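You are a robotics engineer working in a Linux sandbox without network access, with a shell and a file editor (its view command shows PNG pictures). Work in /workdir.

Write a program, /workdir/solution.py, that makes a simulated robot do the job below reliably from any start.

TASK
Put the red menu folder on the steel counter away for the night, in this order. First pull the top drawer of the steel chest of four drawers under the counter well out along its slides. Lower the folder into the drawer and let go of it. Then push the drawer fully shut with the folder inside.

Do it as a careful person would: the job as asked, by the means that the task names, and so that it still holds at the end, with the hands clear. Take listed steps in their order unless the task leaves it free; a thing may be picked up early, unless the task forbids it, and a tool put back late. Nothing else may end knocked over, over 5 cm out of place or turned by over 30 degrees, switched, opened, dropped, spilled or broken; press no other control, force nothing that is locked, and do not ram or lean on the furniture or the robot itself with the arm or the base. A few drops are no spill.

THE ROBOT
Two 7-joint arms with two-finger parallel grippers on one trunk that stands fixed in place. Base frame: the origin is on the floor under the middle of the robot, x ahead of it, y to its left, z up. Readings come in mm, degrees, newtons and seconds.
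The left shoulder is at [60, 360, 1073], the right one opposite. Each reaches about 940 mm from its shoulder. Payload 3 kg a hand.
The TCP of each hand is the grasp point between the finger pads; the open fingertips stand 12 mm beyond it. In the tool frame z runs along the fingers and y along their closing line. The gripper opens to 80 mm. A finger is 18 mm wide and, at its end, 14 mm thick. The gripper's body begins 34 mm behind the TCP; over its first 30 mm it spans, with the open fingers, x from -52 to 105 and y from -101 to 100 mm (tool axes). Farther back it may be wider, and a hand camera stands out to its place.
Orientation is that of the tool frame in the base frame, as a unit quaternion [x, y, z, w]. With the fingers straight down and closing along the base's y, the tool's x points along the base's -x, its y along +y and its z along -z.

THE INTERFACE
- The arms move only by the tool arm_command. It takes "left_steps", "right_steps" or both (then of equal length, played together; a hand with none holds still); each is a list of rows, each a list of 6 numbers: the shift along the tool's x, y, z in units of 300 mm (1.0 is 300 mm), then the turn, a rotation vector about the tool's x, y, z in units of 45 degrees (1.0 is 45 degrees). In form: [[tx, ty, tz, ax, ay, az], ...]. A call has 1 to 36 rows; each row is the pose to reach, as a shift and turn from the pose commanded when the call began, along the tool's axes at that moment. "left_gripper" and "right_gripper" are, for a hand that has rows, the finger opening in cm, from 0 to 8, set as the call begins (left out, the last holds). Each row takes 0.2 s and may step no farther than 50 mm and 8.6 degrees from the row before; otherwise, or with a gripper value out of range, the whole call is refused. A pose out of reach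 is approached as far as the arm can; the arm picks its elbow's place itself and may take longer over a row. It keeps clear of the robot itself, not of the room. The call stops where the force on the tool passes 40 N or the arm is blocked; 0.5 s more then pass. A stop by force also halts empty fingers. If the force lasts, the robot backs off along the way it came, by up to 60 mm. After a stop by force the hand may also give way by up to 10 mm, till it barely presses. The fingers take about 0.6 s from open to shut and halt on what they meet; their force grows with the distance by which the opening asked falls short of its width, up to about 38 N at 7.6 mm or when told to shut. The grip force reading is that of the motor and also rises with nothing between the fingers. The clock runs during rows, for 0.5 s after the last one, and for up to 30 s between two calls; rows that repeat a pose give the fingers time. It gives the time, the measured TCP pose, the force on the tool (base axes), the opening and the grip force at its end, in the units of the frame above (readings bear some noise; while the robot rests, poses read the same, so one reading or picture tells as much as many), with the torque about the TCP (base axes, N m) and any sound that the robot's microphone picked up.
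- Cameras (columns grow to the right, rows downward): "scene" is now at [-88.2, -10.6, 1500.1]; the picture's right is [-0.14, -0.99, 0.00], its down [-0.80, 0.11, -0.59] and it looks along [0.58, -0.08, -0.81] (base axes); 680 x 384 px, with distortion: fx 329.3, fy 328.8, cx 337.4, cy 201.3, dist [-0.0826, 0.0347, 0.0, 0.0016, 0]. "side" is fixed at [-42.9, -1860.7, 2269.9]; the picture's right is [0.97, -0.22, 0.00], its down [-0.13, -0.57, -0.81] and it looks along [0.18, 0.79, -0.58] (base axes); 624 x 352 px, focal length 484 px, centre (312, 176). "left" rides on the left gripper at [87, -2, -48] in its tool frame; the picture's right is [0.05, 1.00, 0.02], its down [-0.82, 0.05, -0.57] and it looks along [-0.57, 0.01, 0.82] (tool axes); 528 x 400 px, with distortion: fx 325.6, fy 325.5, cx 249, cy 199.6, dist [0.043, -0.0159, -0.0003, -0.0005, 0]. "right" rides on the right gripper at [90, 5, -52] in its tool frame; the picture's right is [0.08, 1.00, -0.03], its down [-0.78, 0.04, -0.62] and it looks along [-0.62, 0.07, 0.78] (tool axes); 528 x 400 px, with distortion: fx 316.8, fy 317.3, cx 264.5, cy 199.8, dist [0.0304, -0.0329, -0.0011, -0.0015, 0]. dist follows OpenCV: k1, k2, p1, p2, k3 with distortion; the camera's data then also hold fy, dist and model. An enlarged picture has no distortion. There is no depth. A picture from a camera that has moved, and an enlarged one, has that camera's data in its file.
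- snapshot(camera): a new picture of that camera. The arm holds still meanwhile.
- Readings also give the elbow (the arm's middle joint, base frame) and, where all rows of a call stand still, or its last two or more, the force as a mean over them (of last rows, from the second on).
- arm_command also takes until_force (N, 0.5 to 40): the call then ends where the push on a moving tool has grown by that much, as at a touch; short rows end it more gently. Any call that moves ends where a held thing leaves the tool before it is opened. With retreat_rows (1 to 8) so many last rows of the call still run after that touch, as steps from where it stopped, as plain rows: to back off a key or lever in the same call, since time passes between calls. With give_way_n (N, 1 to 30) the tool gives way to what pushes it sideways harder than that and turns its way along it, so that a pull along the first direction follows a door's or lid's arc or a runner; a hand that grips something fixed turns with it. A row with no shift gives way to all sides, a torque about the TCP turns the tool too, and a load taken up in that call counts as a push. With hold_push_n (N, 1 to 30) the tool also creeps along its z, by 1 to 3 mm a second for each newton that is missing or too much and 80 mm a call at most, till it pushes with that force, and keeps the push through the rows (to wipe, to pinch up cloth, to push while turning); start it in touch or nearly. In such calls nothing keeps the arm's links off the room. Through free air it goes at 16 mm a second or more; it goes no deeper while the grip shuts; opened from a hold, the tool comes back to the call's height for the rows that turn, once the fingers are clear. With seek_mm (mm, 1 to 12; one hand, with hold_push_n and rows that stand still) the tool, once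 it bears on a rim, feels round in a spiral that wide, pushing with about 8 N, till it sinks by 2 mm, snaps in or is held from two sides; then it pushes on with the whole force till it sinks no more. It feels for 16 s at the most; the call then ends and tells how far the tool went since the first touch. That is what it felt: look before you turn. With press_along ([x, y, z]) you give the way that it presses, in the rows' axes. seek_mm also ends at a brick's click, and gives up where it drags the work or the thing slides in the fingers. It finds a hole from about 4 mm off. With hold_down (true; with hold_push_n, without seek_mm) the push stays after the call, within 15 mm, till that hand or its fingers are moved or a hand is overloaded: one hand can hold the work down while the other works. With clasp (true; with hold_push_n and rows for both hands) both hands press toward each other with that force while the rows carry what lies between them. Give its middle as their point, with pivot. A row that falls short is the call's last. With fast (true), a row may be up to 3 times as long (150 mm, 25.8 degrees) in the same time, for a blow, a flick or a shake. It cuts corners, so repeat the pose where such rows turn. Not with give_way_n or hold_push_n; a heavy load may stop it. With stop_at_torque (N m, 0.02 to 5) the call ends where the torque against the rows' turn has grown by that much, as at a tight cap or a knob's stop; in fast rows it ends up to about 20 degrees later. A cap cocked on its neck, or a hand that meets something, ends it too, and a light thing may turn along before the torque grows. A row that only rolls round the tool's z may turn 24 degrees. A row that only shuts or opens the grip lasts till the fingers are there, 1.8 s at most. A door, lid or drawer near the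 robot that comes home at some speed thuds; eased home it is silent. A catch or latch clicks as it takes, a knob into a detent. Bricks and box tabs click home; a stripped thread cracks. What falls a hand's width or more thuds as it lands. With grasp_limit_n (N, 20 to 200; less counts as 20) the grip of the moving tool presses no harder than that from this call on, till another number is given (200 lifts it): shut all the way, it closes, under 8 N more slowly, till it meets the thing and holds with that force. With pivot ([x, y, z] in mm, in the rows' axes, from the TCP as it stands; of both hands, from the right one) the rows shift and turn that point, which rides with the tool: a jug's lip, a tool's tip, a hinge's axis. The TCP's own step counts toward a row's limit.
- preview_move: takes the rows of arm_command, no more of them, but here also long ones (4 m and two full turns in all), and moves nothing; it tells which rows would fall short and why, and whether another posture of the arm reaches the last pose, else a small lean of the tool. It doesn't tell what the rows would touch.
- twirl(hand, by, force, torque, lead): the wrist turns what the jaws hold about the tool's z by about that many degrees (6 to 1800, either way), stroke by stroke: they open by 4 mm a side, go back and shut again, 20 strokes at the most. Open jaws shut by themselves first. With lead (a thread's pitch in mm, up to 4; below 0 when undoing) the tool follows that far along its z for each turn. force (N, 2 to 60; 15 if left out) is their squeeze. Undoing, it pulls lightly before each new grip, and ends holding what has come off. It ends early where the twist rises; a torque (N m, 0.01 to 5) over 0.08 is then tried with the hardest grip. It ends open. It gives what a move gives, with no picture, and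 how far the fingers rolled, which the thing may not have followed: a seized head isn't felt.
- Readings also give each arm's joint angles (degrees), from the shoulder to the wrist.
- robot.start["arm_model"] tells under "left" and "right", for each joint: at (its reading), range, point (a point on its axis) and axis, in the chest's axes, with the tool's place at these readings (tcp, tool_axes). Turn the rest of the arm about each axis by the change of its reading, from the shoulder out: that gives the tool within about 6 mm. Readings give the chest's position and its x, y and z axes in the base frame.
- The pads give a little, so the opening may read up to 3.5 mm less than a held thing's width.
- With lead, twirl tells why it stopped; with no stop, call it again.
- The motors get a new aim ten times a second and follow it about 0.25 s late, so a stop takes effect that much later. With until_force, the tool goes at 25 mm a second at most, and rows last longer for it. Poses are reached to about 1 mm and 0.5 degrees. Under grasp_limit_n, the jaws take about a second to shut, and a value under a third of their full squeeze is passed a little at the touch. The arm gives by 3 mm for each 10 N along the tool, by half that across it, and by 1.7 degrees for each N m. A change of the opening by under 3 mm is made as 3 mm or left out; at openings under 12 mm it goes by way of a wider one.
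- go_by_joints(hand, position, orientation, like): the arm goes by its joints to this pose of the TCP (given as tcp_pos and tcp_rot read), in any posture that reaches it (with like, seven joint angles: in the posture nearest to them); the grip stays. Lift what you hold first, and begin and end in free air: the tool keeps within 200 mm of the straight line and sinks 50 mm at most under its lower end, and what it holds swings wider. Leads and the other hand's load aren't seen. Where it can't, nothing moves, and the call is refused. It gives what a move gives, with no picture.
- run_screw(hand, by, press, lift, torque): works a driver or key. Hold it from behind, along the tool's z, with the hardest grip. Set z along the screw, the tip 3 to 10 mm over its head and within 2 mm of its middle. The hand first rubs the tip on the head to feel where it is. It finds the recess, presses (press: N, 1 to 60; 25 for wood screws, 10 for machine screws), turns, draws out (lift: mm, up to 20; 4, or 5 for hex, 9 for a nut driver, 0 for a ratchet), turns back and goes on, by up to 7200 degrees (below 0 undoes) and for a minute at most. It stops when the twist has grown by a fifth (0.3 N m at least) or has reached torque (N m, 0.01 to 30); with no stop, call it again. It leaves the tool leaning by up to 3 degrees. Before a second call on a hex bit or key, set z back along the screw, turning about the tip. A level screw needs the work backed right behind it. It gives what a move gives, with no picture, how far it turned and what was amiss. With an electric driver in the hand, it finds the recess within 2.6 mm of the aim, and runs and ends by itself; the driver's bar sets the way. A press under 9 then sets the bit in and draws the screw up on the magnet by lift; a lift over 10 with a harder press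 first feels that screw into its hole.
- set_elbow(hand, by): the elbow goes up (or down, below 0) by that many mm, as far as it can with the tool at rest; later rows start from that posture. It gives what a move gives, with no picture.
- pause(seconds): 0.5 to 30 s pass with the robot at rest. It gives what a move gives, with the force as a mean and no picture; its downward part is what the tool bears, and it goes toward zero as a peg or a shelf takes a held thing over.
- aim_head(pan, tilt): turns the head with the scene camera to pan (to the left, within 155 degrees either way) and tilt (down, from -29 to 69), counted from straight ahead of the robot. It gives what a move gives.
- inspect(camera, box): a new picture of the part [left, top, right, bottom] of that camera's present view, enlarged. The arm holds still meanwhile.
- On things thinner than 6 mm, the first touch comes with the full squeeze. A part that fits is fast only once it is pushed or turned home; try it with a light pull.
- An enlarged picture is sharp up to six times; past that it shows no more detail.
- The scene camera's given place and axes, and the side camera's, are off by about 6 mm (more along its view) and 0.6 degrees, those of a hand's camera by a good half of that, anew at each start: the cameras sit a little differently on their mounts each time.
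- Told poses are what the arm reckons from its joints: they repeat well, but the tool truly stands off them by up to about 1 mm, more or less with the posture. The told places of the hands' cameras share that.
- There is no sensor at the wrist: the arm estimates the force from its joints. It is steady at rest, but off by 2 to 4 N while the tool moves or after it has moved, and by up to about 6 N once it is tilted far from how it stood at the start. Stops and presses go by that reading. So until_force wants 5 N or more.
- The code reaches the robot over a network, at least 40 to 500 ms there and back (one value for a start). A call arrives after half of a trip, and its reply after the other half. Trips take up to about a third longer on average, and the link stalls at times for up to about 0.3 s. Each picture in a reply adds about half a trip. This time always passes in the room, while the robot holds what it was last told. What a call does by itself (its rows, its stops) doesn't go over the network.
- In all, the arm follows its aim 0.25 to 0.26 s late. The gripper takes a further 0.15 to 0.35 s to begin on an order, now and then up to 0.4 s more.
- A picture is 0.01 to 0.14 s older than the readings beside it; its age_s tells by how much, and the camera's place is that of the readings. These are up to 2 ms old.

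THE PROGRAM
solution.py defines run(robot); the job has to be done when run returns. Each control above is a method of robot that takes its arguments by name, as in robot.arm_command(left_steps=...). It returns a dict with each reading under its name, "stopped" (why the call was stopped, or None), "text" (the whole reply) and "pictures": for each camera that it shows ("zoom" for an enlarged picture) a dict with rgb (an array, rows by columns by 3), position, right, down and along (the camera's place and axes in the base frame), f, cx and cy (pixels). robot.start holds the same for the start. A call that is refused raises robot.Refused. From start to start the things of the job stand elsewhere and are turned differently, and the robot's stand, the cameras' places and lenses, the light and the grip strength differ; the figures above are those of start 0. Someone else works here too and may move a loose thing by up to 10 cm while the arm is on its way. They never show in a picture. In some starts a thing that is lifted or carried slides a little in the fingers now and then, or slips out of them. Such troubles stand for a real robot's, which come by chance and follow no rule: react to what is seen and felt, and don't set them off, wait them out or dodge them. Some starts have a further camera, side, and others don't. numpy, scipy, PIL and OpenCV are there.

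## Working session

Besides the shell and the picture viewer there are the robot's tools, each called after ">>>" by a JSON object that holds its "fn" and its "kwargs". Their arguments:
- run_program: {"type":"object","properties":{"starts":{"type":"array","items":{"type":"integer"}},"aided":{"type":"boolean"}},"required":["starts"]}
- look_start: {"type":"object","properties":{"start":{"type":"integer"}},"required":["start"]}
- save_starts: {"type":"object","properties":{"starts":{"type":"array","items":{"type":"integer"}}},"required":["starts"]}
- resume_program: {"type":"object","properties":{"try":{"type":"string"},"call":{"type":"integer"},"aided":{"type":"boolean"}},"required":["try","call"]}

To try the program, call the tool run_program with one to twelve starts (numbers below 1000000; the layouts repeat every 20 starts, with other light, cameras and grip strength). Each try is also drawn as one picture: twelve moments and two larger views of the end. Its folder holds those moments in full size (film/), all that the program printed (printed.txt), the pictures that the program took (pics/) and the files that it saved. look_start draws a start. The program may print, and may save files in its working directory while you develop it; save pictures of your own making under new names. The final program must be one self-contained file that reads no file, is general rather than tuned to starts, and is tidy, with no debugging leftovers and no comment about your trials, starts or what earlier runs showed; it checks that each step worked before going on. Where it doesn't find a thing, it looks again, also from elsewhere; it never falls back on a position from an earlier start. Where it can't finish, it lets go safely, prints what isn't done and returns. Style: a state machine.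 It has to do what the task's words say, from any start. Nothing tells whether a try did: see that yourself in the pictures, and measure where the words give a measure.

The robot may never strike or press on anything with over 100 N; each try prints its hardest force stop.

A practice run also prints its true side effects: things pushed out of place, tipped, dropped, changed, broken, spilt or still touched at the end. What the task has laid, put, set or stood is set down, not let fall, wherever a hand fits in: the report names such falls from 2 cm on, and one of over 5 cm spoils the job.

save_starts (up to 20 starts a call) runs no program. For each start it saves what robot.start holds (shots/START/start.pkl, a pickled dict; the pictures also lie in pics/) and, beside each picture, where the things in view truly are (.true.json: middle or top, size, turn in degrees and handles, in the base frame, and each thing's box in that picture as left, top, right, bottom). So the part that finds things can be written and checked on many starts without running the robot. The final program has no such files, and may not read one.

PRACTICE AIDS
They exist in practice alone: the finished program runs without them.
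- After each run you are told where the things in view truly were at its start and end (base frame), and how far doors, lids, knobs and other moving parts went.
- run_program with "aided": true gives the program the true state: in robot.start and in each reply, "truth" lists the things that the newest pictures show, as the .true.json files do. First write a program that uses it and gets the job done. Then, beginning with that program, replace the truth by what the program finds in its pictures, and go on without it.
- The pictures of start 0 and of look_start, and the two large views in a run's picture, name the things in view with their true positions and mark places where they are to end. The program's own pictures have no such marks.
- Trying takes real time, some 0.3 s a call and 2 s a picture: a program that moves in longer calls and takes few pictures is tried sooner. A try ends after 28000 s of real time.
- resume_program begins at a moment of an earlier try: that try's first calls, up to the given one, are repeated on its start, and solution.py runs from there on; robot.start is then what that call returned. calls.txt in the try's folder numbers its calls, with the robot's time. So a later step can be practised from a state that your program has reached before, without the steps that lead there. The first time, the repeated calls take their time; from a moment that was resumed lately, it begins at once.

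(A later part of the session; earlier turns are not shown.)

```bash
cd /workdir && ls -la . dev runs && cat dev/build.sh && cat dev/p_vision.py
```

```text
.:
total 76
drwxr-xr-x  8 agent agent  4096 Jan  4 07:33 .
drwxr-xr-x 22 root  root   4096 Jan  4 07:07 ..
drwxr-xr-x  2 agent agent  4096 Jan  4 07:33 __pycache__
drwxr-xr-x  2 agent agent  4096 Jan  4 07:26 dev
drwxr-xr-x  2 agent agent  4096 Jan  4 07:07 pics
drwxr-xr-x 24 agent agent  4096 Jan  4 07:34 runs
drwxr-xr-x 42 agent agent  4096 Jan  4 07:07 shots
-rw-r--r--  1 agent agent 41026 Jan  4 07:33 solution.py
drwxr-xr-x  3 agent agent  4096 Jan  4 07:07 start0

dev:
total 188
drwxr-xr-x 2 agent agent  4096 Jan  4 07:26 .
drwxr-xr-x 8 agent agent  4096 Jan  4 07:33 ..
-rw-r--r-- 1 agent agent   524 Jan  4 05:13 a1.py
-rw-r--r-- 1 agent agent   765 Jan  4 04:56 a2.py
-rw-r--r-- 1 agent agent   403 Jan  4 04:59 a3.py
-rw-r--r-- 1 agent agent   539 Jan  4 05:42 a4.py
-rw-r--r-- 1 agent agent   806 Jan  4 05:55 a5.py
-rw-r--r-- 1 agent agent   717 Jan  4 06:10 a6.py
-rw-r--r-- 1 agent agent  1150 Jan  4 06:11 a7.py
-rw-r--r-- 1 agent agent  2455 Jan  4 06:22 a8.py
-rw-r--r-- 1 agent agent  2586 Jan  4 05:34 base.py
-rwxr-xr-x 1 agent agent   237 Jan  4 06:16 build.sh
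-rw-r--r-- 1 agent agent  2732 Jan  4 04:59 common.py
-rw-r--r-- 1 agent agent  1165 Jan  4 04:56 e1.py
-rw-r--r-- 1 agent agent  1739 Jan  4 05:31 e2.py
-rw-r--r-- 1 agent agent  1136 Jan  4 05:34 e3.py
-rw-r--r-- 1 agent agent  1572 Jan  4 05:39 e4.py
-rw-r--r-- 1 agent agent  2313 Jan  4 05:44 e5.py
-rw-r--r-- 1 agent agent  1449 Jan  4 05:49 e6.py
-rw-r--r-- 1 agent agent 36001 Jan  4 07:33 final.py
-rw-r--r-- 1 agent agent  1601 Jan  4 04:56 kin.py
-rw-r--r-- 1 agent agent   400 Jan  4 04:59 mont.py
-rw-r--r-- 1 agent agent  5033 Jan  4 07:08 p_arm.py
-rw-r--r-- 1 agent agent  4413 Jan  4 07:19 p_debug.py
-rw-r--r-- 1 agent agent 15882 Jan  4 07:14 p_job.py
-rw-r--r-- 1 agent agent 15086 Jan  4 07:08 p_vision.py
-rw-r--r-- 1 agent agent  9240 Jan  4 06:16 p_vision_old.py
-rw-r--r-- 1 agent agent   446 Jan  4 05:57 t1.py
-rw-r--r-- 1 agent agent   396 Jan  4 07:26 x1.sh

runs:
total 96
drwxr-xr-x 24 agent agent 4096 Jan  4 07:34 .
drwxr-xr-x  8 agent agent 4096 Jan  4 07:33 ..
drwxr-xr-x  3 agent agent 4096 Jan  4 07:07 002_start0
drwxr-xr-x  2 agent agent 4096 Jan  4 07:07 004_start0
drwxr-xr-x  2 agent agent 4096 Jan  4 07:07 005_start0
drwxr-xr-x  2 agent agent 4096 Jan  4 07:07 006_start0
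drwxr-xr-x  2 agent agent 4096 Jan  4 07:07 007_start0
drwxr-xr-x  2 agent agent 4096 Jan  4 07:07 008_start3
drwxr-xr-x  2 agent agent 4096 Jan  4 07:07 009_start0
drwxr-xr-x  2 agent agent 4096 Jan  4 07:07 010_start0
drwxr-xr-x  2 agent agent 4096 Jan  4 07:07 011_start0
drwxr-xr-x  4 agent agent 4096 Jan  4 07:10 012_start0
drwxr-xr-x  4 agent agent 4096 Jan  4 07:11 012_start5
drwxr-xr-x  4 agent agent 4096 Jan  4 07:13 012_start9
drwxr-xr-x  4 agent agent 4096 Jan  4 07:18 013_start0
drwxr-xr-x  4 agent agent 4096 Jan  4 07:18 013_start3
drwxr-xr-x  4 agent agent 4096 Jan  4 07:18 013_start5
drwxr-xr-x  4 agent agent 4096 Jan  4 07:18 013_start9
drwxr-xr-x  3 agent agent 4096 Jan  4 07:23 014_start9
drwxr-xr-x  3 agent agent 4096 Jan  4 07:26 015_start9
drwxr-xr-x  3 agent agent 4096 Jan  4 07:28 016_start9
drwxr-xr-x  3 agent agent 4096 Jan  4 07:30 017_start9
drwxr-xr-x  3 agent agent 4096 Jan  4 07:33 018_start9
drwxr-xr-x  3 agent agent 4096 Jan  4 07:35 019_start9
#!/bin/bash
cd /workdir/dev
cat p_vision.py p_arm.py p_job.py > final.py
if [ "$1" = final ]; then cp final.py ../solution.py; else cat final.py p_debug.py > ../solution.py; fi
python -m py_compile ../solution.py && wc -l ../solution.py
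"""Put the menu folder away in the top drawer under the bar counter.

The right hand does the work while the left one stays out of the way. Lengths are in mm
and angles in degrees. Places are given in the counter's frame: n into the counter from
its front edge, u to the left from the middle of the chest, z up from the counter top.
"""
from dataclasses import dataclass, replace

import cv2
import numpy as np
from scipy.ndimage import map_coordinates
from scipy.optimize import least_squares
from scipy.spatial.transform import Rotation

UP = np.array([0.0, 0.0, 1.0])

# The furniture. A shut drawer's handle lies plumb under the counter's edge.
COUNTER_HEIGHT = 860.0      # roughly; the real one is measured
HANDLE_Z = -132.6           # the top drawer's handle
HANDLE_PITCH = 178.0        # from one handle down to the next
HANDLE_BAR = 12.0
PANEL_N = 46.0              # middle of the drawer's front panel, behind its handle
PANEL_THICKNESS = 23.0
PANEL_HALF_WIDTH = 305.0
RIM_Z = -52.0
FLOOR_Z = -202.0
INSIDE_N = (58.0, 609.0)    # the drawer's inside, behind its handle
INSIDE_HALF_WIDTH = 280.0
POLISHER_U = 5.0            # the glass polisher stands to the left of this line
GLASSES_U = -275.0          # the glasses stand to the right of this line
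FOLDER_SIZE = (286.0, 203.0)    # roughly; the real one is measured
FOLDER_THICKNESS = 21.0

# The robot.
PLATFORM_X = 172.0          # front edge of the plate that bears the arms
RIGHT_SHOULDER = np.array([60.0, -360.0, 1073.0])
PARK = {"left": np.array([360.0, 480.0, 1220.0]), "right": np.array([400.0, -420.0, 1220.0])}
PALM = 34.0                 # behind the TCP
# Joint angles that pick the arm's posture: at rest, with the fingers down and the camera
# outward or forward, and with the fingers toward the chest.
AT_REST = [2, -38, -8, 134, -5, 85, -4]
DOWN_CAMERA_RIGHT = [30, -5, 15, 140, -10, 40, -40]
DOWN_CAMERA_FAR = [10, -10, 12, 130, -15, 40, -145]
FINGERS_FORWARD = [28, 0, 10, 138, -115, 42, 46]

# The way the job is done.
CLEAR_Z = 130.0             # the arm changes its posture this high, in front of the counter
HANDOVER_OPENING = 200.0    # up to here the drawer is moved by its handle, beyond by its front panel
FULL_OPENING = 400.0
OVERHANG = 58.0             # of the folder over the counter's edge, to take it by its faces
GRIP_DEPTH = 28.0           # of the TCP inside the folder's edge, for carrying
STOW_U = -40.0              # where the folder goes in the drawer
MAX_SETBACKS = 6


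class Trouble(Exception):
    """A step did not work out."""


# -------------------------------------------------------------------------- geometry

def sin(angle):
    return np.sin(np.radians(angle))


def cos(angle):
    return np.cos(np.radians(angle))


def unit(vector):
    return vector / np.linalg.norm(vector)


def turn_z(angle):
    return Rotation.from_euler("z", angle, degrees=True).as_matrix()


class Frame:
    """A level frame: its origin in the base frame and the heading of its n axis."""

    def __init__(self, origin, yaw):
        self.origin, self.yaw = np.array(origin, float), float(yaw)
        self.axes = turn_z(yaw)
        self.n, self.u = self.axes[:, 0], self.axes[:, 1]

    def at(self, n, u, z):
        return self.origin + self.axes @ np.array([n, u, z], float)

    def local(self, points):
        return (np.asarray(points) - self.origin) @ self.axes

    def tool(self, pitch, camera, yaw=0.0):
        """Tool axes: fingers into the counter, pitched down, the camera on the given side."""
        z = np.array([cos(pitch), 0.0, -sin(pitch)])
        far = np.array([sin(pitch), 0.0, cos(pitch)])
        x = np.array({"left": [0.0, 1.0, 0.0], "right": [0.0, -1.0, 0.0], "far": far, "near": -far}[camera])
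        return self.axes @ turn_z(yaw) @ np.column_stack([x, np.cross(z, x), z])

    def pose(self, n, u, z, pitch, camera, yaw=0.0):
        return self.at(n, u, z), self.tool(pitch, camera, yaw)


@dataclass(frozen=True)
class Folder:
    """The folder lying flat. Its depth is the side that runs most nearly along n."""
    n: float
    u: float
    yaw: float
    depth: float
    breadth: float

    def point(self, along, across=0.0):
        """(n, u) of a point given from the folder's middle, along its depth and to its left."""
        return np.array([self.n, self.u]) + turn_z(self.yaw)[:2, :2] @ [along, across]

    def front(self, inset=0.0, across=0.0):
        return self.point(inset - self.depth / 2, across)

    def half_span(self):
        """How far it reaches to either side along u."""
        return (self.breadth * cos(self.yaw) + self.depth * abs(sin(self.yaw))) / 2


# ---------------------------------------------------------------------------- vision

class Picture:
    """A picture with its camera's geometry."""

    def __init__(self, data):
        self.rgb = np.asarray(data["rgb"], np.float32)
        self.position = np.array(data["position"], float)
        self.axes = np.array([data["right"], data["down"], data["along"]], float)
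        self.focal = np.array([data["f"], data.get("fy", data["f"])], float)
        self.centre = np.array([data["cx"], data["cy"]], float)
        self.dist = np.array(data.get("dist", np.zeros(5)), float)

    def project(self, points):
        """Pixels of base-frame points; far outside the picture for points out of view."""
        seen = (np.asarray(points) - self.position) @ self.axes.T
        depth = np.maximum(seen[..., 2], 1e-3)
        x, y = seen[..., 0] / depth, seen[..., 1] / depth
        r2 = x * x + y * y
        k1, k2, p1, p2, k3 = self.dist
        gain = 1 + r2 * (k1 + r2 * (k2 + r2 * k3))
        pixels = np.stack([x * gain + 2 * p1 * x * y + p2 * (r2 + 2 * x * x),
                           y * gain + 2 * p2 * x * y + p1 * (r2 + 2 * y * y)], -1) * self.focal + self.centre
        pixels[r2 > 2.5] = -1000.0
        return pixels

    def on_level(self, pixels, height):
        """Where the rays through these pixels meet the level plane at that height."""
        matrix = np.array([[self.focal[0], 0, self.centre[0]], [0, self.focal[1], self.centre[1]], [0, 0, 1]])
        flat = cv2.undistortPoints(np.asarray(pixels, float).reshape(-1, 1, 2), matrix, self.dist)[:, 0]
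        rays = np.column_stack([flat, np.ones(len(flat))]) @ self.axes
        return self.position + rays * ((height - self.position[2]) / np.minimum(rays[:, 2:], -1e-3))

    def sample(self, image, points, outside=0.0):
        """Values of an image of this view at a 2-D array of base-frame points."""
        return cv2.remap(image, self.project(points).astype(np.float32), None, cv2.INTER_LINEAR,
                         borderMode=cv2.BORDER_CONSTANT, borderValue=outside)

    def shade(self):
        grey = self.rgb.mean(axis=2)
        return np.log(cv2.GaussianBlur(grey, (0, 0), 0.7) + 0.4 * np.median(grey) + 1.0)

    def contrast(self):
        shade = self.shade()
        return np.tanh(np.hypot(cv2.Sobel(shade, cv2.CV_32F, 1, 0), cv2.Sobel(shade, cv2.CV_32F, 0, 1)))

    def red_outlines(self):
        """Outlines of the patches as red as the folder, largest first. Orange does not count."""
        r, g, b = cv2.GaussianBlur(self.rgb, (0, 0), 0.7).transpose(2, 0, 1)
        redness = (r - g - 1.5 * np.maximum(g - b, 0.0)) / (r + g + 20.0)
        strong = redness[redness > 0.2]
        if len(strong) < 100:
            return []
        mask = (redness > 0.6 * np.percentile(strong, 60)).astype(np.uint8)
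        mask = cv2.morphologyEx(mask, cv2.MORPH_OPEN, np.ones((3, 3), np.uint8))
        outlines = cv2.findContours(mask, cv2.RETR_EXTERNAL, cv2.CHAIN_APPROX_NONE)[0]
        return [outline[:, 0] for outline in sorted(outlines, key=cv2.contourArea, reverse=True)
                if cv2.contourArea(outline) > 100]


def plane(origin, down, across, rows, columns):
    """A grid of points on a plane."""
    return origin + rows[:, None, None] * down + columns[None, :, None] * across


def handle_score(contrast, step, width):
    """How much each place of a rectified contrast image looks like the middle of a handle:
    a busy bar along the rows, with plain steel over and under it and beyond both ends."""
    def mean(length, height, down=0.0, across=0.0):
        size = (2 * int(length / step / 2) + 1, 2 * int(height / step / 2) + 1)
        shift = np.float32([[1, 0, -across / step], [0, 1, -down / step]])
        return cv2.warpAffine(cv2.blur(contrast, size), shift, contrast.shape[::-1], borderMode=cv2.BORDER_REPLICATE)

    bar = np.minimum(mean(80, width, across=-40), mean(80, width, across=40))
    ends = np.maximum(mean(40, width, across=-112), mean(40, width, across=112))
    sides = mean(120, 8, down=-width / 2 - 9) + mean(120, 8, down=width / 2 + 9)
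    return (bar + mean(166, width)) / 2 - 0.7 * ends - 0.3 * sides


def find_chest(picture, step=3.0):
    """Roughly find the chest by its column of handles. Gives its frame or None."""
    contrast = picture.contrast()
    span = np.arange(-480.0, 481.0, step)
    middle = np.array([680.0, 0.0, COUNTER_HEIGHT])
    levels = [picture.sample(contrast, plane(middle + UP * (HANDLE_Z - k * HANDLE_PITCH),
                                             np.array([1.0, 0, 0]), np.array([0, 1.0, 0]), span, span))
              for k in range(4)]
    pivot, reach = (len(span) - 1) / 2, int(150 / step)
    best_score, best = 0.5, None
    for yaw in np.arange(-72.0, 73.0, 3.0):
        warp = cv2.getRotationMatrix2D((pivot, pivot), -yaw, 1.0)
        top, *lower = [handle_score(cv2.warpAffine(level, warp, level.shape), step, 18.0) for level in levels]
        # The top handle may stand out from the others.
        ajar = cv2.dilate(top, np.ones((reach + 3, 1), np.uint8), anchor=(0, reach))
        parts = np.sort([ajar] + [cv2.dilate(score, np.ones((3, 1), np.uint8)) for score in lower], axis=0)
        total = parts[1] + parts[2] + 0.5 * parts[0]
        row, column = np.unravel_index(np.argmax(total), total.shape)
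        if total[row, column] > best_score:
            best_score = total[row, column]
            best = Frame(Frame(middle, yaw).at(span[row], span[column], 0), yaw)
    return best


def square_up(pictures, frame, span):
    """The frame, turned by up to span degrees so that the furniture's long edges run along u."""
    shades = [picture.shade() for picture in pictures]
    yaws = frame.yaw + np.linspace(-span, span, 33)
    sharpness = np.zeros(len(yaws))
    for i, yaw in enumerate(yaws):
        trial = Frame(frame.origin, yaw)
        for picture, shade in zip(pictures, shades):
            centre = trial.at(0, 0, -80)
            grid = plane(centre, unit(np.cross(trial.u, centre - picture.position)), trial.u,
                         np.arange(-170.0, 170.0, 1.0), np.arange(-280.0, 281.0, 4.0))
            slope = np.nan_to_num(np.diff(picture.sample(shade, grid, np.nan), axis=0))
            sharpness[i] += np.sum(slope.mean(axis=1) ** 2)
    weights = np.maximum(sharpness - 0.9 * sharpness.max(), 0.0) + 1e-12
    return Frame(frame.origin, np.average(yaws, weights=weights))


def spot_handle(picture, frame, expected, direction, span):
    """Look for a handle within span of its expected middle, along that direction and somewhat
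    to either side. Gives the middle, or None."""
    slant = np.linalg.norm(np.cross(direction, unit(expected - picture.position)))
    rows, columns = np.arange(-span - 40.0, span + 41.0), np.arange(-190.0, 191.0)
    contrast = picture.sample(picture.contrast(), plane(expected, direction, frame.u, rows, columns))
    score = cv2.GaussianBlur(handle_score(contrast, 1.0, 14.0 / slant), (0, 0), 1.5)[40:-40, 135:-135]
    row, column = np.unravel_index(np.argmax(score), score.shape)
    if score[row, column] < 0.1:
        return None
    return expected + rows[40 + row] * direction + columns[135 + column] * frame.u


def intersect(*sights):
    """The point nearest to some lines of sight, each given by two points."""
    across = [np.eye(3) - np.outer(unit(point - eye), unit(point - eye)) for eye, point in sights]
    return np.linalg.solve(sum(across), sum(matrix @ eye for matrix, (eye, _) in zip(across, sights)))


class RedPatch:
    """A red patch in a picture, taken for the folder lying flat at the given level."""

    def __init__(self, picture, outline, frame, level):
        top = level + FOLDER_THICKNESS
        height, width = picture.rgb.shape[:2]
        self.points = frame.local(picture.on_level(outline, frame.origin[2] + top))[:, :2]
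        self.in_picture = np.all((outline > 1) & (outline < [width - 2, height - 2]), axis=1)
        self.eye = frame.local(picture.position)
        self.shrink = (self.eye[2] - top) / (self.eye[2] - level)
        self.area = cv2.contourArea(self.points.astype(np.float32))

    def outside(self, folder):
        """How far each point of the outline lies outside that folder's silhouette."""
        axes = turn_z(folder.yaw)[:2, :2]
        points, eye = (self.points - folder.point(0.0)) @ axes, (self.eye[:2] - folder.point(0.0)) @ axes
        half = np.array([folder.depth, folder.breadth]) / 2
        low = np.minimum(-half, eye + (-half - eye) * self.shrink)
        high = np.maximum(half, eye + (half - eye) * self.shrink)
        return np.maximum(low - points, points - high).max(axis=1)

    def fit(self):
        """The folder that explains the patch, or None."""
        if not 0.4 < self.area / np.prod(FOLDER_SIZE) < 1.5 or self.in_picture.sum() < 50:
            return None
        centre, _, angle = cv2.minAreaRect(self.points.astype(np.float32))
        fits = []
        for size in (np.array(FOLDER_SIZE), np.array(FOLDER_SIZE[::-1])):
            def misfit(values):
                return np.r_[self.outside(Folder(*values))[self.in_picture], np.repeat((values[3:] - size) / 8, 10)]
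            fit = least_squares(misfit, [*centre, (angle + 45) % 90 - 45, *size], loss="soft_l1")
            fits.append(least_squares(misfit, fit.x, loss="cauchy", f_scale=2.0))
        folder = Folder(*min(fits, key=lambda fit: fit.cost).x)
        outside = self.outside(folder)
        size_error = np.abs(np.sort([folder.depth, folder.breadth])[::-1] / FOLDER_SIZE - 1).max()
        sound = np.mean(np.abs(outside[self.in_picture]) < 6) > 0.6 and np.mean(outside > 12) < 0.1
        return folder if sound and size_error < 0.12 else None


def find_folder(picture, frame, level):
    """The folder lying flat at that level in front of the robot, or None."""
    for outline in picture.red_outlines()[:3]:
        folder = RedPatch(picture, outline, frame, level).fit()
        if folder and -450 < folder.n < 450 and abs(folder.u) < 600:
            return folder
    return None


def still_there(picture, frame, folder):
    """Whether what shows of the folder on the counter fits the place where it was seen before."""
    outlines = picture.red_outlines()
    if not outlines:
        return False
    patch = RedPatch(picture, outlines[0], frame, 0.0)
    outside = patch.outside(folder)
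    return np.mean(outside > 10) < 0.05 and np.mean(np.abs(outside[patch.in_picture]) < 6) > 0.5
```

```bash
cd /workdir && cat dev/p_arm.py && cat dev/p_debug.py && cat dev/x1.sh
```

```text
# ---------------------------------------------------------------------------- motion

def between(start, goals, step, turn):
    """Poses from the start through the goals, no farther apart than step and turn."""
    poses = []
    for (position, axes), (goal, goal_axes) in zip([start, *goals], goals):
        spin = Rotation.from_matrix(goal_axes @ axes.T).as_rotvec()
        count = int(max(np.linalg.norm(goal - position) / step, np.degrees(np.linalg.norm(spin)) / turn)) + 1
        poses += [(position + (goal - position) * part, Rotation.from_rotvec(spin * part).as_matrix() @ axes)
                  for part in np.arange(1, count + 1) / count]
    return poses


class Arm:
    """One arm. A pose is the TCP's position with the tool's axes, in the base frame."""

    def __init__(self, robot, hand):
        self.robot, self.hand = robot, hand
        self.read(robot.start)

    def read(self, reply):
        self.position = np.array(reply[f"{self.hand}_tcp_pos"], float)
        self.axes = Rotation.from_quat(reply[f"{self.hand}_tcp_rot"]).as_matrix()
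        self.width = reply[f"{self.hand}_gripper_width"]
        self.stopped = reply.get("stopped")

    def shifted(self, shift):
        return self.position + shift, self.axes

    def ahead(self, distance):
        return self.shifted(distance * self.axes[:, 2])

    def command(self, poses, opening=None, **options):
        options[f"{self.hand}_steps"] = [
            [*((position - self.position) @ self.axes / 300.0),
             *(np.degrees(Rotation.from_matrix(self.axes.T @ axes).as_rotvec()) / 45.0)] for position, axes in poses]
        if opening is not None:
            options[f"{self.hand}_gripper"] = opening / 10.0
        self.read(self.robot.arm_command(**options))

    def grip(self, opening, **options):
        """Open or shut the fingers in place; gives their opening afterwards."""
        self.command([self.ahead(0.0)] * 3, opening, **options)
        return self.width

    def follow(self, *goals, step=35.0, turn=5.5, slack=12.0, **options):
        """Move through the goals. Gives False if something stopped the arm on the way."""
        poses = between((self.position, self.axes), goals, step, turn)
        for first in range(0, len(poses), 36):
            part = poses[first:first + 36]
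            self.command(part, **options)
            if self.stopped:
                return False
            position, axes = part[-1]
            twist = np.degrees(Rotation.from_matrix(axes @ self.axes.T).magnitude())
            if np.linalg.norm(position - self.position) > slack or twist > slack / 4:
                raise Trouble(f"the {self.hand} hand fell short of its goal")
        return True

    def move(self, *goals, **options):
        if not self.follow(*goals, **options):
            raise Trouble(f"the {self.hand} hand was stopped: {self.stopped}")

    def touch(self, goal, step=2.5, force=6.0):
        """Creep toward the goal; gives whether the hand met something."""
        return not self.follow(goal, step=step, until_force=force)

    def swing(self, pose, posture):
        """Go by the joints, through free air, to a pose in the given posture."""
        position, axes = pose
        self.read(self.robot.go_by_joints(hand=self.hand, position=position.tolist(), like=posture,
                                          orientation=Rotation.from_matrix(axes).as_quat().tolist()))
        if self.stopped:
            raise Trouble(f"the {self.hand} arm was stopped: {self.stopped}")

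    def rest_pose(self):
        """Beside the trunk, out of the scene camera's view of the work."""
        return Frame(PARK[self.hand], 0.0).pose(0, 0, 0, 90, "near")


def within_reach(position, axes):
    """Whether the right arm reaches that pose, going by the distance from shoulder to wrist."""
    fingers = axes[:, 2]
    flange = position - 207.0 * fingers - RIGHT_SHOULDER
    along = flange @ fingers
    return np.hypot(along, np.linalg.norm(flange - along * fingers) - 88.0) < 700.0


def plan_slide(folder, longest):
    """Places of the folder on its way to overhang the counter's edge, squared up.

    It goes sideways first where it must, to pass between the polisher and the glasses,
    and turns no faster than it follows two fingertips that press on it."""
    places, last_n = [folder], folder.n - longest
    while True:
        yaw = folder.yaw - np.clip(folder.yaw, -1.0, 1.0)
        folder = replace(folder, yaw=yaw)
        leftmost = POLISHER_U - 10.0 - folder.half_span()
        goal_u = min(max(folder.u, GLASSES_U + folder.half_span()), leftmost)
        sideways = np.clip(goal_u - folder.u, -5.0, 5.0)
        to_go = min(folder.front()[0] + OVERHANG, folder.n - last_n)
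        pull = np.clip(to_go, -1.0, 1.0) * min(abs(to_go), np.sqrt(25.0 - sideways ** 2)) if to_go else 0.0
        if np.hypot(sideways, pull) < 1.0 or len(places) > 70:
            return places
        folder = replace(folder, n=folder.n - pull, u=folder.u + sideways)
        places.append(folder)


# ------------------------------------------------------------------ development only
np.set_printoptions(precision=1, suppress=True, linewidth=250)
_run = run
_logf = []
def log(*a):
    if not _logf: _logf.append(open('log.txt', 'w'))
    print(*a, file=_logf[0], flush=True)
class _Spy:
    def __init__(s, robot):
        s.r = robot; s.start = robot.start; s.Refused = robot.Refused; s.k = 0; s.true = None; s.th = {}; s.state = ''
        s.note(robot.start)
    def note(s, r):
        if 'truth' not in r: return
        th = {t['name']: t for t in r['truth'] if 'top' not in t}; s.now = th; s.th.update(th)
        if s.true is None and 'bar tool drawer' in th:
            dr = th['bar tool drawer']; h = np.array(dr['handles'][0]); n = np.array(dr['centre']) - h; n[2] = 0; n = unit(n)
            o = h + n * dr['now']; o[2] = h[2] + 132.6
            s.true = Frame(o, np.degrees(np.arctan2(n[1], n[0])))
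    def held(s, r, h, fr):
        f = s.now.get('menu folder') if 'truth' in r else None; d = s.now.get('bar tool drawer') if 'truth' in r else None
        if not f or s.state not in ('take_folder', 'lower_folder', 'regrip_folder', 'lay_folder'):
            return 'D%.1f' % d['now'] if d and 'now' in d and 'drawer' in s.state else ''
        A = Rotation.from_quat(r[h + '_tcp_rot']).as_matrix(); c = (np.array(f['centre']) - r[h + '_tcp_pos']) @ A
        return '| in tool %s tilt %s foot %.0f D%s' % (c.round(), f['tilt'], f['foot_top_z'][0] - fr.origin[2], d and d.get('now'))
    def __getattr__(s, name):
        f = getattr(s.r, name)
        def call(**kw):
            r = f(**kw); s.k += 1; s.note(r); fr = s.true or (_job[0].frame if _job else None) or Frame([0, 0, 0], 0)
            if name == 'arm_command':
                h = 'left' if 'left_steps' in kw else 'right'
                A = fr.axes.T @ Rotation.from_quat(r[h + '_tcp_rot']).as_matrix()
                extra = {k: v for k, v in kw.items() if 'steps' not in k and k != 'press_along'}
                snd = [l for l in r['text'].split('\n') if 'sound' in l or 'hear' in l or 'microphone' in l]
                log('  %3d t%.0f %s %2d' % (s.k, r['time'], h[0].upper(), len(kw[h + '_steps'])), fr.local(r[h + '_tcp_pos']), 'pitch %.0f' % np.degrees(np.arcsin(-A[2, 2])),
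                      'F', np.array(r[h + '_wrist_force']) @ fr.axes, 'w', r[h + '_gripper_width'], 'q', np.array(r[h + '_joint angles']).round().astype(int), extra or '', (r['stopped'] or '')[11:85], snd or '', s.held(r, h, fr))
            else:
                out = ''
                if 'truth' in r and s.true:
                    f_ = s.now.get('menu folder'); d = s.now.get('bar tool drawer')
                    if f_: out += ' folder %s yaw %.0f tilt %s size %s' % (fr.local(f_['centre']), (f_['yaw'] - fr.yaw + 45) % 90 - 45, f_['tilt'], f_['size'])
                    if d and 'now' in d: out += ' drawer %.1f' % d['now']
                    o_ = s.now.get('bottle opener')
                    if o_ and 'centre' in o_: out += ' opener %s %.0f' % (fr.local(o_['centre'])[:2].round(), (o_['yaw'] - fr.yaw + 90) % 180 - 90)
                log('  %3d %s' % (s.k, name), kw if name != 'go_by_joints' else '', out)
            return r
        return call
_job = []
def _wrap(name):
    f = getattr(Job, name)
    def g(self):
        if not _job: _job.append(self)
        log('STATE', name); self.robot.state = name
        try:
            return f(self)
        finally:
            t = self.robot.true
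            if self.frame and name in ('look_around', 'measure_chest', 'open_drawer'):
                if t: log('  => frame err', t.local(self.frame.origin), 'yaw err %.2f' % (self.frame.yaw - t.yaw), 'opening', self.opening)
                else: log('  => frame', self.frame.origin, 'yaw %.2f' % self.frame.yaw, 'opening', self.opening)
            if self.folder and name in ('find_folder', 'regrip_folder'):
                fo = self.folder; c = (t or self.frame).local(self.frame.at(fo.n, fo.u, 0))
                log('  => folder', c[:2], 'yaw %.1f size %.1f %.1f' % (fo.yaw, fo.depth, fo.breadth))
    g.__name__ = name
    setattr(Job, name, g)
for _n in [k for k, v in vars(Job).items() if callable(v) and v.__code__.co_argcount == 1 and k not in ('over_handle', 'widest_opening', 'seen_opening', 'plan_stroke', 'take_handle', 'leave_handle', 'carry', 'park')]:
    _wrap(_n)
def run(robot):
    _run(_Spy(robot))
./build.sh >/dev/null
cat >> ../solution.py <<E
def run(robot):
    spy=_Spy(robot); job=Job(spy); job.frame=spy.true=Frame([637.8,-10.8,858],-43.0); job.opening=360; job.folder=Folder(85.2,-135.6,2.7,276.3,202.3); spy.state='lower_folder'
    h=job.held_pose
    try:
        $1
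    except Trouble as t: print(t)
    robot.pause(seconds=2)
    print(''.join(open('log.txt').readlines()[-4:]))
E
```

```bash
cd /workdir && cat dev/p_job.py
```

```text
# --------------------------------------------------------------------------- the job

class Job:
    """The state machine. Each state does one step, checks it and gives the next state."""

    def __init__(self, robot):
        self.robot = robot
        self.arm = Arm(robot, "right")
        self.frame = None           # of the counter
        self.opening = None         # of the drawer
        self.folder = None
        self.strokes = 0
        self.stowed = False
        self.shut = False

    def picture(self, camera):
        return Picture(self.robot.snapshot(camera=camera)["pictures"][camera])

    # Finding the chest.

    def park(self):
        self.arm.swing(self.arm.rest_pose(), AT_REST)

    def clear_view(self):
        for arm in (Arm(self.robot, "left"), self.arm):
            position, axes = arm.rest_pose()
            arm.move(arm.shifted(max(position[2] - arm.position[2], 0.0) * UP), (position, axes), slack=30.0)
        return self.look_around

    def look_around(self):
        for pan, tilt in ((0, 50), (-25, 50), (25, 50), (0, 40), (0, 62)):
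            self.robot.aim_head(pan=pan, tilt=tilt)
            picture = self.picture("scene")
            frame = find_chest(picture)
            if frame:
                self.frame = square_up([picture], frame, 5.0)
                return self.measure_chest
        raise Trouble("the chest of drawers is not in sight")

    def measure_chest(self):
        """Sight the handles from above and from the front with the left hand's camera."""
        frame = self.frame
        self.arm.move(frame.pose(-190, -100, 280, 90, "near"), frame.pose(-170, 0, CLEAR_Z, 90, "near"), opening=80)
        above = self.picture("right")
        from_above = spot_handle(above, frame, frame.at(-55, 0, HANDLE_Z), frame.n, 100.0)
        if from_above is None:
            raise Trouble("the top handle does not show from above")
        n, u, _ = frame.local(from_above)
        self.arm.swing(frame.pose(n - 140, u - 45, CLEAR_Z, 35, "right", -15), FINGERS_FORWARD)
        self.arm.move(frame.pose(n - 140, u - 45, -70, 30, "right", -15), slack=40.0)
        front = self.picture("right")
        frame = square_up([above, front], frame, 2.5)
        from_front = spot_handle(front, frame, from_above, UP, 30.0)
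        if from_front is None or abs((from_front - from_above) @ frame.u) > 15:
            raise Trouble("the top handle does not show from the front")
        handle = intersect((above.position, from_above), (front.position, from_front))
        # The next drawer is shut, so its handle tells where the counter's edge is.
        n, u, z = frame.local(handle)
        second = spot_handle(front, frame, frame.at(0, u, z - HANDLE_PITCH), frame.n, 45.0)
        if second is None:
            raise Trouble("the second handle does not show")
        edge = max(frame.local(second)[0], n)
        self.frame, self.opening = Frame(frame.at(edge, u, z - HANDLE_Z), frame.yaw), edge - n
        return self.open_drawer

    # Moving the drawer.

    def handle_pose(self, opening, back=0.0):
        """The left hand on the handle; it is pitched more where it is near the robot."""
        pitch = np.interp(opening, [20.0, HANDOVER_OPENING], [8.0, 32.0])
        axes = self.frame.tool(pitch, "right")
        return self.frame.at(-opening, 0, HANDLE_Z) - (3.0 + back) * axes[:, 2], axes

    def handle_path(self, opening):
        return [self.handle_pose(stage) for stage in np.linspace(self.opening, opening, 6)[1:]]

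    def over_handle(self):
        return self.frame.pose(-self.opening - 70, 0, -30, 45, "right")

    def take_handle(self):
        self.arm.move(self.handle_pose(self.opening, back=80.0), self.handle_pose(self.opening, back=30.0), opening=46)
        self.arm.move(self.handle_pose(self.opening), step=10.0, until_force=15.0)
        if abs(self.arm.grip(0, give_way_n=3.0) - HANDLE_BAR) > 4:
            raise Trouble("the fingers missed the handle")

    def leave_handle(self):
        self.arm.grip(46)
        self.arm.move(self.handle_pose(self.opening, back=40.0), self.over_handle(), step=20.0)

    def panel_pose(self, opening, z=RIM_Z - 16.0):
        return self.frame.pose(PANEL_N - opening, 0, z, 90, "right")

    def shift_by_panel(self, opening):
        """Take the drawer's front panel from above, move the drawer and let go."""
        self.arm.move(self.panel_pose(self.opening, 40.0), self.panel_pose(self.opening, RIM_Z + 25.0), opening=64)
        self.arm.move(self.panel_pose(self.opening), step=8.0, until_force=12.0)
        if abs(self.arm.grip(0) - PANEL_THICKNESS) > 5:
            raise Trouble("the fingers missed the drawer's front panel")
        self.arm.follow(self.panel_pose(opening), step=15.0, slack=60.0)
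        self.opening = PANEL_N - self.frame.local(self.arm.position)[0]
        self.arm.grip(64)
        self.arm.move(self.panel_pose(self.opening, 0.0), self.panel_pose(HANDOVER_OPENING + 30, CLEAR_Z), slack=30.0)

    def widest_opening(self):
        """As far out as the drawer can come and stay clear of the robot."""
        nearest = min(self.frame.at(n, side * u, 0)[0] for side in (-1, 1)
                      for n, u in ((-6.0, 86.0), (PANEL_N - PANEL_THICKNESS / 2, PANEL_HALF_WIDTH)))
        return min(FULL_OPENING, (nearest - PLATFORM_X - 18.0) / self.frame.n[0])

    def seen_opening(self):
        """The drawer's opening as the scene camera shows it."""
        handle = spot_handle(self.picture("scene"), self.frame, self.frame.at(-self.opening, 0, HANDLE_Z),
                             self.frame.n, 60.0)
        return None if handle is None else -self.frame.local(handle)[0]

    def open_drawer(self):
        if self.opening < HANDOVER_OPENING - 25:
            self.take_handle()
            # The hand has given way to the bar, which tells its height exactly.
            rise = self.arm.position[2] - self.handle_pose(self.opening)[0][2]
            self.frame = Frame(self.frame.origin + rise * UP, self.frame.yaw)
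            self.arm.move(self.handle_pose(self.opening + 15), step=3.0)
            self.opening += 15
            self.arm.move(*self.handle_path(HANDOVER_OPENING), step=15.0, turn=3.0)
            self.opening = HANDOVER_OPENING
            self.leave_handle()
        widest = self.widest_opening()
        self.shift_by_panel(widest)
        self.park()
        seen = self.seen_opening()
        if self.opening < widest - 25 or seen is None or abs(seen - self.opening) > 30:
            raise Trouble("the drawer is not well out")
        return self.find_folder

    # Fetching the folder.

    def find_folder(self):
        """Find the folder on the counter, roughly from the head and then from right above."""
        rough = self.folder or find_folder(self.picture("scene"), self.frame, 0.0)
        n, u = (rough.n, rough.u) if rough else (150.0, -130.0)
        if self.arm.axes[:, 0] @ self.frame.n < 0.3:
            self.arm.swing(self.frame.pose(-100, -200, 300, 75, "far"), DOWN_CAMERA_FAR)
        for shift_n, shift_u in ((0, 0), (-90, 0), (60, -90), (60, 40)):
            self.arm.move(self.frame.pose(np.clip(n + shift_n - 125, -120, 100), np.clip(u + shift_u, -300, -100),
                                            270, 50, "far"), opening=80, slack=40.0)
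            self.folder = find_folder(self.picture("right"), self.frame, 0.0)
            if self.folder:
                overhang = -self.folder.front()[0]
                in_place = (OVERHANG - 8 < overhang < OVERHANG + 25 and abs(self.folder.yaw) < 22
                            and -210 < self.folder.front()[1] < -60)
                return self.take_folder if in_place else self.slide_folder
        raise Trouble("the folder is not in sight on the counter")

    def plan_stroke(self):
        """Poses of the right hand that slide the folder with both fingertips."""
        folder = self.folder
        room = folder.breadth / 2 - 62.0
        for inset in (100.0, 85.0, 70.0, 55.0, 40.0, 28.0):
            inset = max(inset, 25.0 - folder.front()[0])
            places = plan_slide(folder, folder.front(inset)[0] - 22.0)
            across = np.clip(-150.0 - np.mean([place.front(inset)[1] for place in places]), -room, room)
            for tilt in range(6, 37, 3):
                height = FOLDER_THICKNESS + 13.0 * cos(tilt) + 9.0 * sin(tilt)
                poses = [self.frame.pose(*place.front(inset, across), height, 90 - tilt, "far",
                                         place.yaw - folder.yaw / 2) for place in places]
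                if all(within_reach(*pose) for pose in poses):
                    return poses
        raise Trouble("the folder lies out of reach")

    def slide_folder(self):
        """Draw the folder part way over the counter's edge, as it is too wide to grip where it lies."""
        self.strokes += 1
        if self.strokes > 8:
            raise Trouble("the folder does not slide into place")
        (start, axes), *stroke = self.plan_stroke()
        self.arm.move((start + 75.0 * UP, axes))
        if not still_there(self.picture("right"), self.frame, self.folder):
            self.arm.move(self.arm.shifted(100.0 * UP), slack=60.0)
            return self.find_folder
        self.arm.move((start + 10.0 * UP, axes))
        if self.arm.touch((start - 10.0 * UP, axes)) and stroke:
            lower = self.arm.position - start
            press = dict(hold_push_n=10.0, press_along=(-UP @ self.arm.axes).tolist())
            self.arm.move(self.arm.ahead(0.0), self.arm.ahead(0.0), self.arm.ahead(0.0), **press)
            self.arm.follow(*[(position + lower[2] * UP, axes) for position, axes in stroke],
                              step=6.0, slack=25.0, **press)
            n, u, _ = self.frame.local(self.arm.position) - self.frame.local(start)
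            self.folder = replace(self.folder, n=self.folder.n + n, u=self.folder.u + u)
        self.arm.move(self.arm.shifted(100.0 * UP), slack=60.0)
        return self.find_folder

    def take_folder(self):
        folder, frame, arm = self.folder, self.frame, self.arm
        n, u = folder.front(-50.0)

        def level_pose(inset):
            return frame.pose(*folder.front(inset), FOLDER_THICKNESS / 2, 0, "right", folder.yaw)

        arm.move(frame.pose(-100, u, 270, 70, "far"), slack=40.0)
        arm.swing(frame.pose(n, u, 200, 20, "right", folder.yaw), FINGERS_FORWARD)
        arm.move(frame.pose(n, u, 60, 3, "right", folder.yaw), level_pose(-30.0), opening=60)
        arm.follow(level_pose(GRIP_DEPTH), step=8.0, until_force=8.0)
        if abs(arm.grip(0) - FOLDER_THICKNESS) > 4:
            raise Trouble("the fingers missed the folder")
        return self.lower_folder

    # Laying it in the drawer.

    def held_pose(self, n, u, z, pitch, grip_depth, yaw=0.0):
        """The pose in which the lower far edge of the held folder has its middle at (n, u, z)."""
        edge, axes = self.frame.pose(n, u, z, pitch, "right", yaw)
        return edge - (self.folder.depth - grip_depth) * axes[:, 2] - FOLDER_THICKNESS / 2 * axes[:, 1], axes

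    def carry(self, *goals, **options):
        self.arm.move(*goals, **options)
        if abs(self.arm.width - FOLDER_THICKNESS) > 4:
            raise Trouble("the folder has slipped")

    def lower_folder(self):
        """Lift the folder off the counter and stand it on its far edge in the drawer."""
        folder, arm = self.folder, self.arm
        far_n, far_u = folder.point(folder.depth / 2)
        self.carry(arm.shifted(25.0 * UP), step=8.0)
        clear_u = far_u - (far_n - 30.0) * np.tan(np.radians(folder.yaw))
        self.carry(self.held_pose((far_n + 30) / 2, (far_u + clear_u) / 2, 25, 12, GRIP_DEPTH, folder.yaw),
                   self.held_pose(30, clear_u, 25, 30, GRIP_DEPTH, folder.yaw),
                   self.held_pose(-35, (clear_u + STOW_U) / 2, 20, 45, GRIP_DEPTH),
                   self.held_pose(-55, STOW_U, -60, 60, GRIP_DEPTH),
                   self.held_pose(-80, STOW_U, FLOOR_Z + 25, 75, GRIP_DEPTH), step=25.0, turn=4.0)
        if not arm.touch(self.held_pose(-80, STOW_U, FLOOR_Z - 12, 75, GRIP_DEPTH)):
            raise Trouble("the folder did not meet the drawer's floor")
        return self.regrip_folder

    def regrip_folder(self):
        """Take the standing folder by its very edge, so that it can leave the fingers later."""
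        arm = self.arm
        arm.grip(FOLDER_THICKNESS + 6.0)
        if not arm.touch(arm.ahead(45.0), step=1.5):
            raise Trouble("the palm did not meet the folder's edge")
        near_edge = arm.position - PALM * arm.axes[:, 2] + FOLDER_THICKNESS / 2 * arm.axes[:, 1]
        self.folder = replace(self.folder, depth=(self.frame.local(near_edge)[2] - FLOOR_Z) / sin(75))
        arm.move(arm.ahead(2.0 - PALM), step=8.0)
        if abs(arm.grip(0) - FOLDER_THICKNESS) > 4:
            raise Trouble("the fingers lost the folder's edge")
        return self.lay_folder

    def lay_folder(self):
        """Slide the far edge in along the floor, let the near edge down on one finger and draw it away."""
        frame, arm, depth = self.frame, self.arm, self.folder.depth
        stands_n = frame.local(arm.position + (depth - 2.0) * arm.axes[:, 2]
                               + FOLDER_THICKNESS / 2 * arm.axes[:, 1])[0]
        near_n = np.clip(INSIDE_N[0] - self.opening + 185.0, -160.0, -138.0)
        far_n = near_n + depth
        last_pitch = np.interp(depth, [200.0, 280.0], [33.0, 27.0])
        pitches = np.linspace(72.0, last_pitch, 14)
        slide = np.interp(pitches, [last_pitch, 45.0, 75.0], [far_n, stands_n + 0.62 * (far_n - stands_n), stands_n])
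        self.carry(*[self.held_pose(n, STOW_U, FLOOR_Z, pitch, 2.0) for n, pitch in zip(slide, pitches)],
                   step=20.0, turn=4.0)
        arm.grip(80)
        arc = []
        for height, pitch in ((70, 34), (46, 37), (33, 41), (26, 47), (23, 52), (22, 60)):
            edge, axes = frame.pose(far_n - np.sqrt(depth ** 2 - height ** 2), STOW_U, FLOOR_Z + height, pitch, "right")
            arc.append((edge - 40.0 * axes[:, 1], axes))
        arm.move(*arc, step=6.0, turn=3.0)
        arm.move(arm.shifted(-30.0 * frame.n), step=3.0)
        arm.move((arm.position + 250.0 * UP, frame.tool(70, "right")))
        self.park()
        return self.check_folder

    def check_folder(self):
        folder = find_folder(self.picture("scene"), self.frame, FLOOR_Z)
        if folder is None:
            raise Trouble("the folder does not lie flat in the drawer")
        self.stowed = True
        return self.close_drawer

    def close_drawer(self):
        arm = self.arm
        if self.opening > HANDOVER_OPENING + 25:
            arm.swing(self.panel_pose(self.opening - 60, CLEAR_Z), DOWN_CAMERA_RIGHT)
            self.shift_by_panel(HANDOVER_OPENING)
        arm.swing(self.frame.pose(-self.opening - 60, 0, CLEAR_Z, 40, "right"), FINGERS_FORWARD)
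        self.take_handle()
        arm.move(*self.handle_path(20.0), step=15.0, turn=3.0)
        arm.touch(self.handle_pose(-12.0), step=2.0, force=28.0)
        arm.command([arm.ahead(0.0)] * 6, hold_push_n=28.0, press_along=(self.frame.n @ arm.axes).tolist())
        self.opening = 0.0
        self.leave_handle()
        return self.check_drawer

    def check_drawer(self):
        frame = self.frame
        self.arm.move(frame.pose(-140, -45, 0, 45, "right", -15), opening=80)
        picture = self.picture("right")
        self.arm.move(frame.pose(-140, -45, CLEAR_Z, 58, "right", -15))
        picture = self.picture("right")
        self.park()
        self.shut = True
        return None


def run(robot):
    job = Job(robot)
    state = job.clear_view
    while state:
        try:
            state = state()
        except (Trouble, robot.Refused) as trouble:
            print(f"Setback in {state.__name__}: {trouble}")
            return
```

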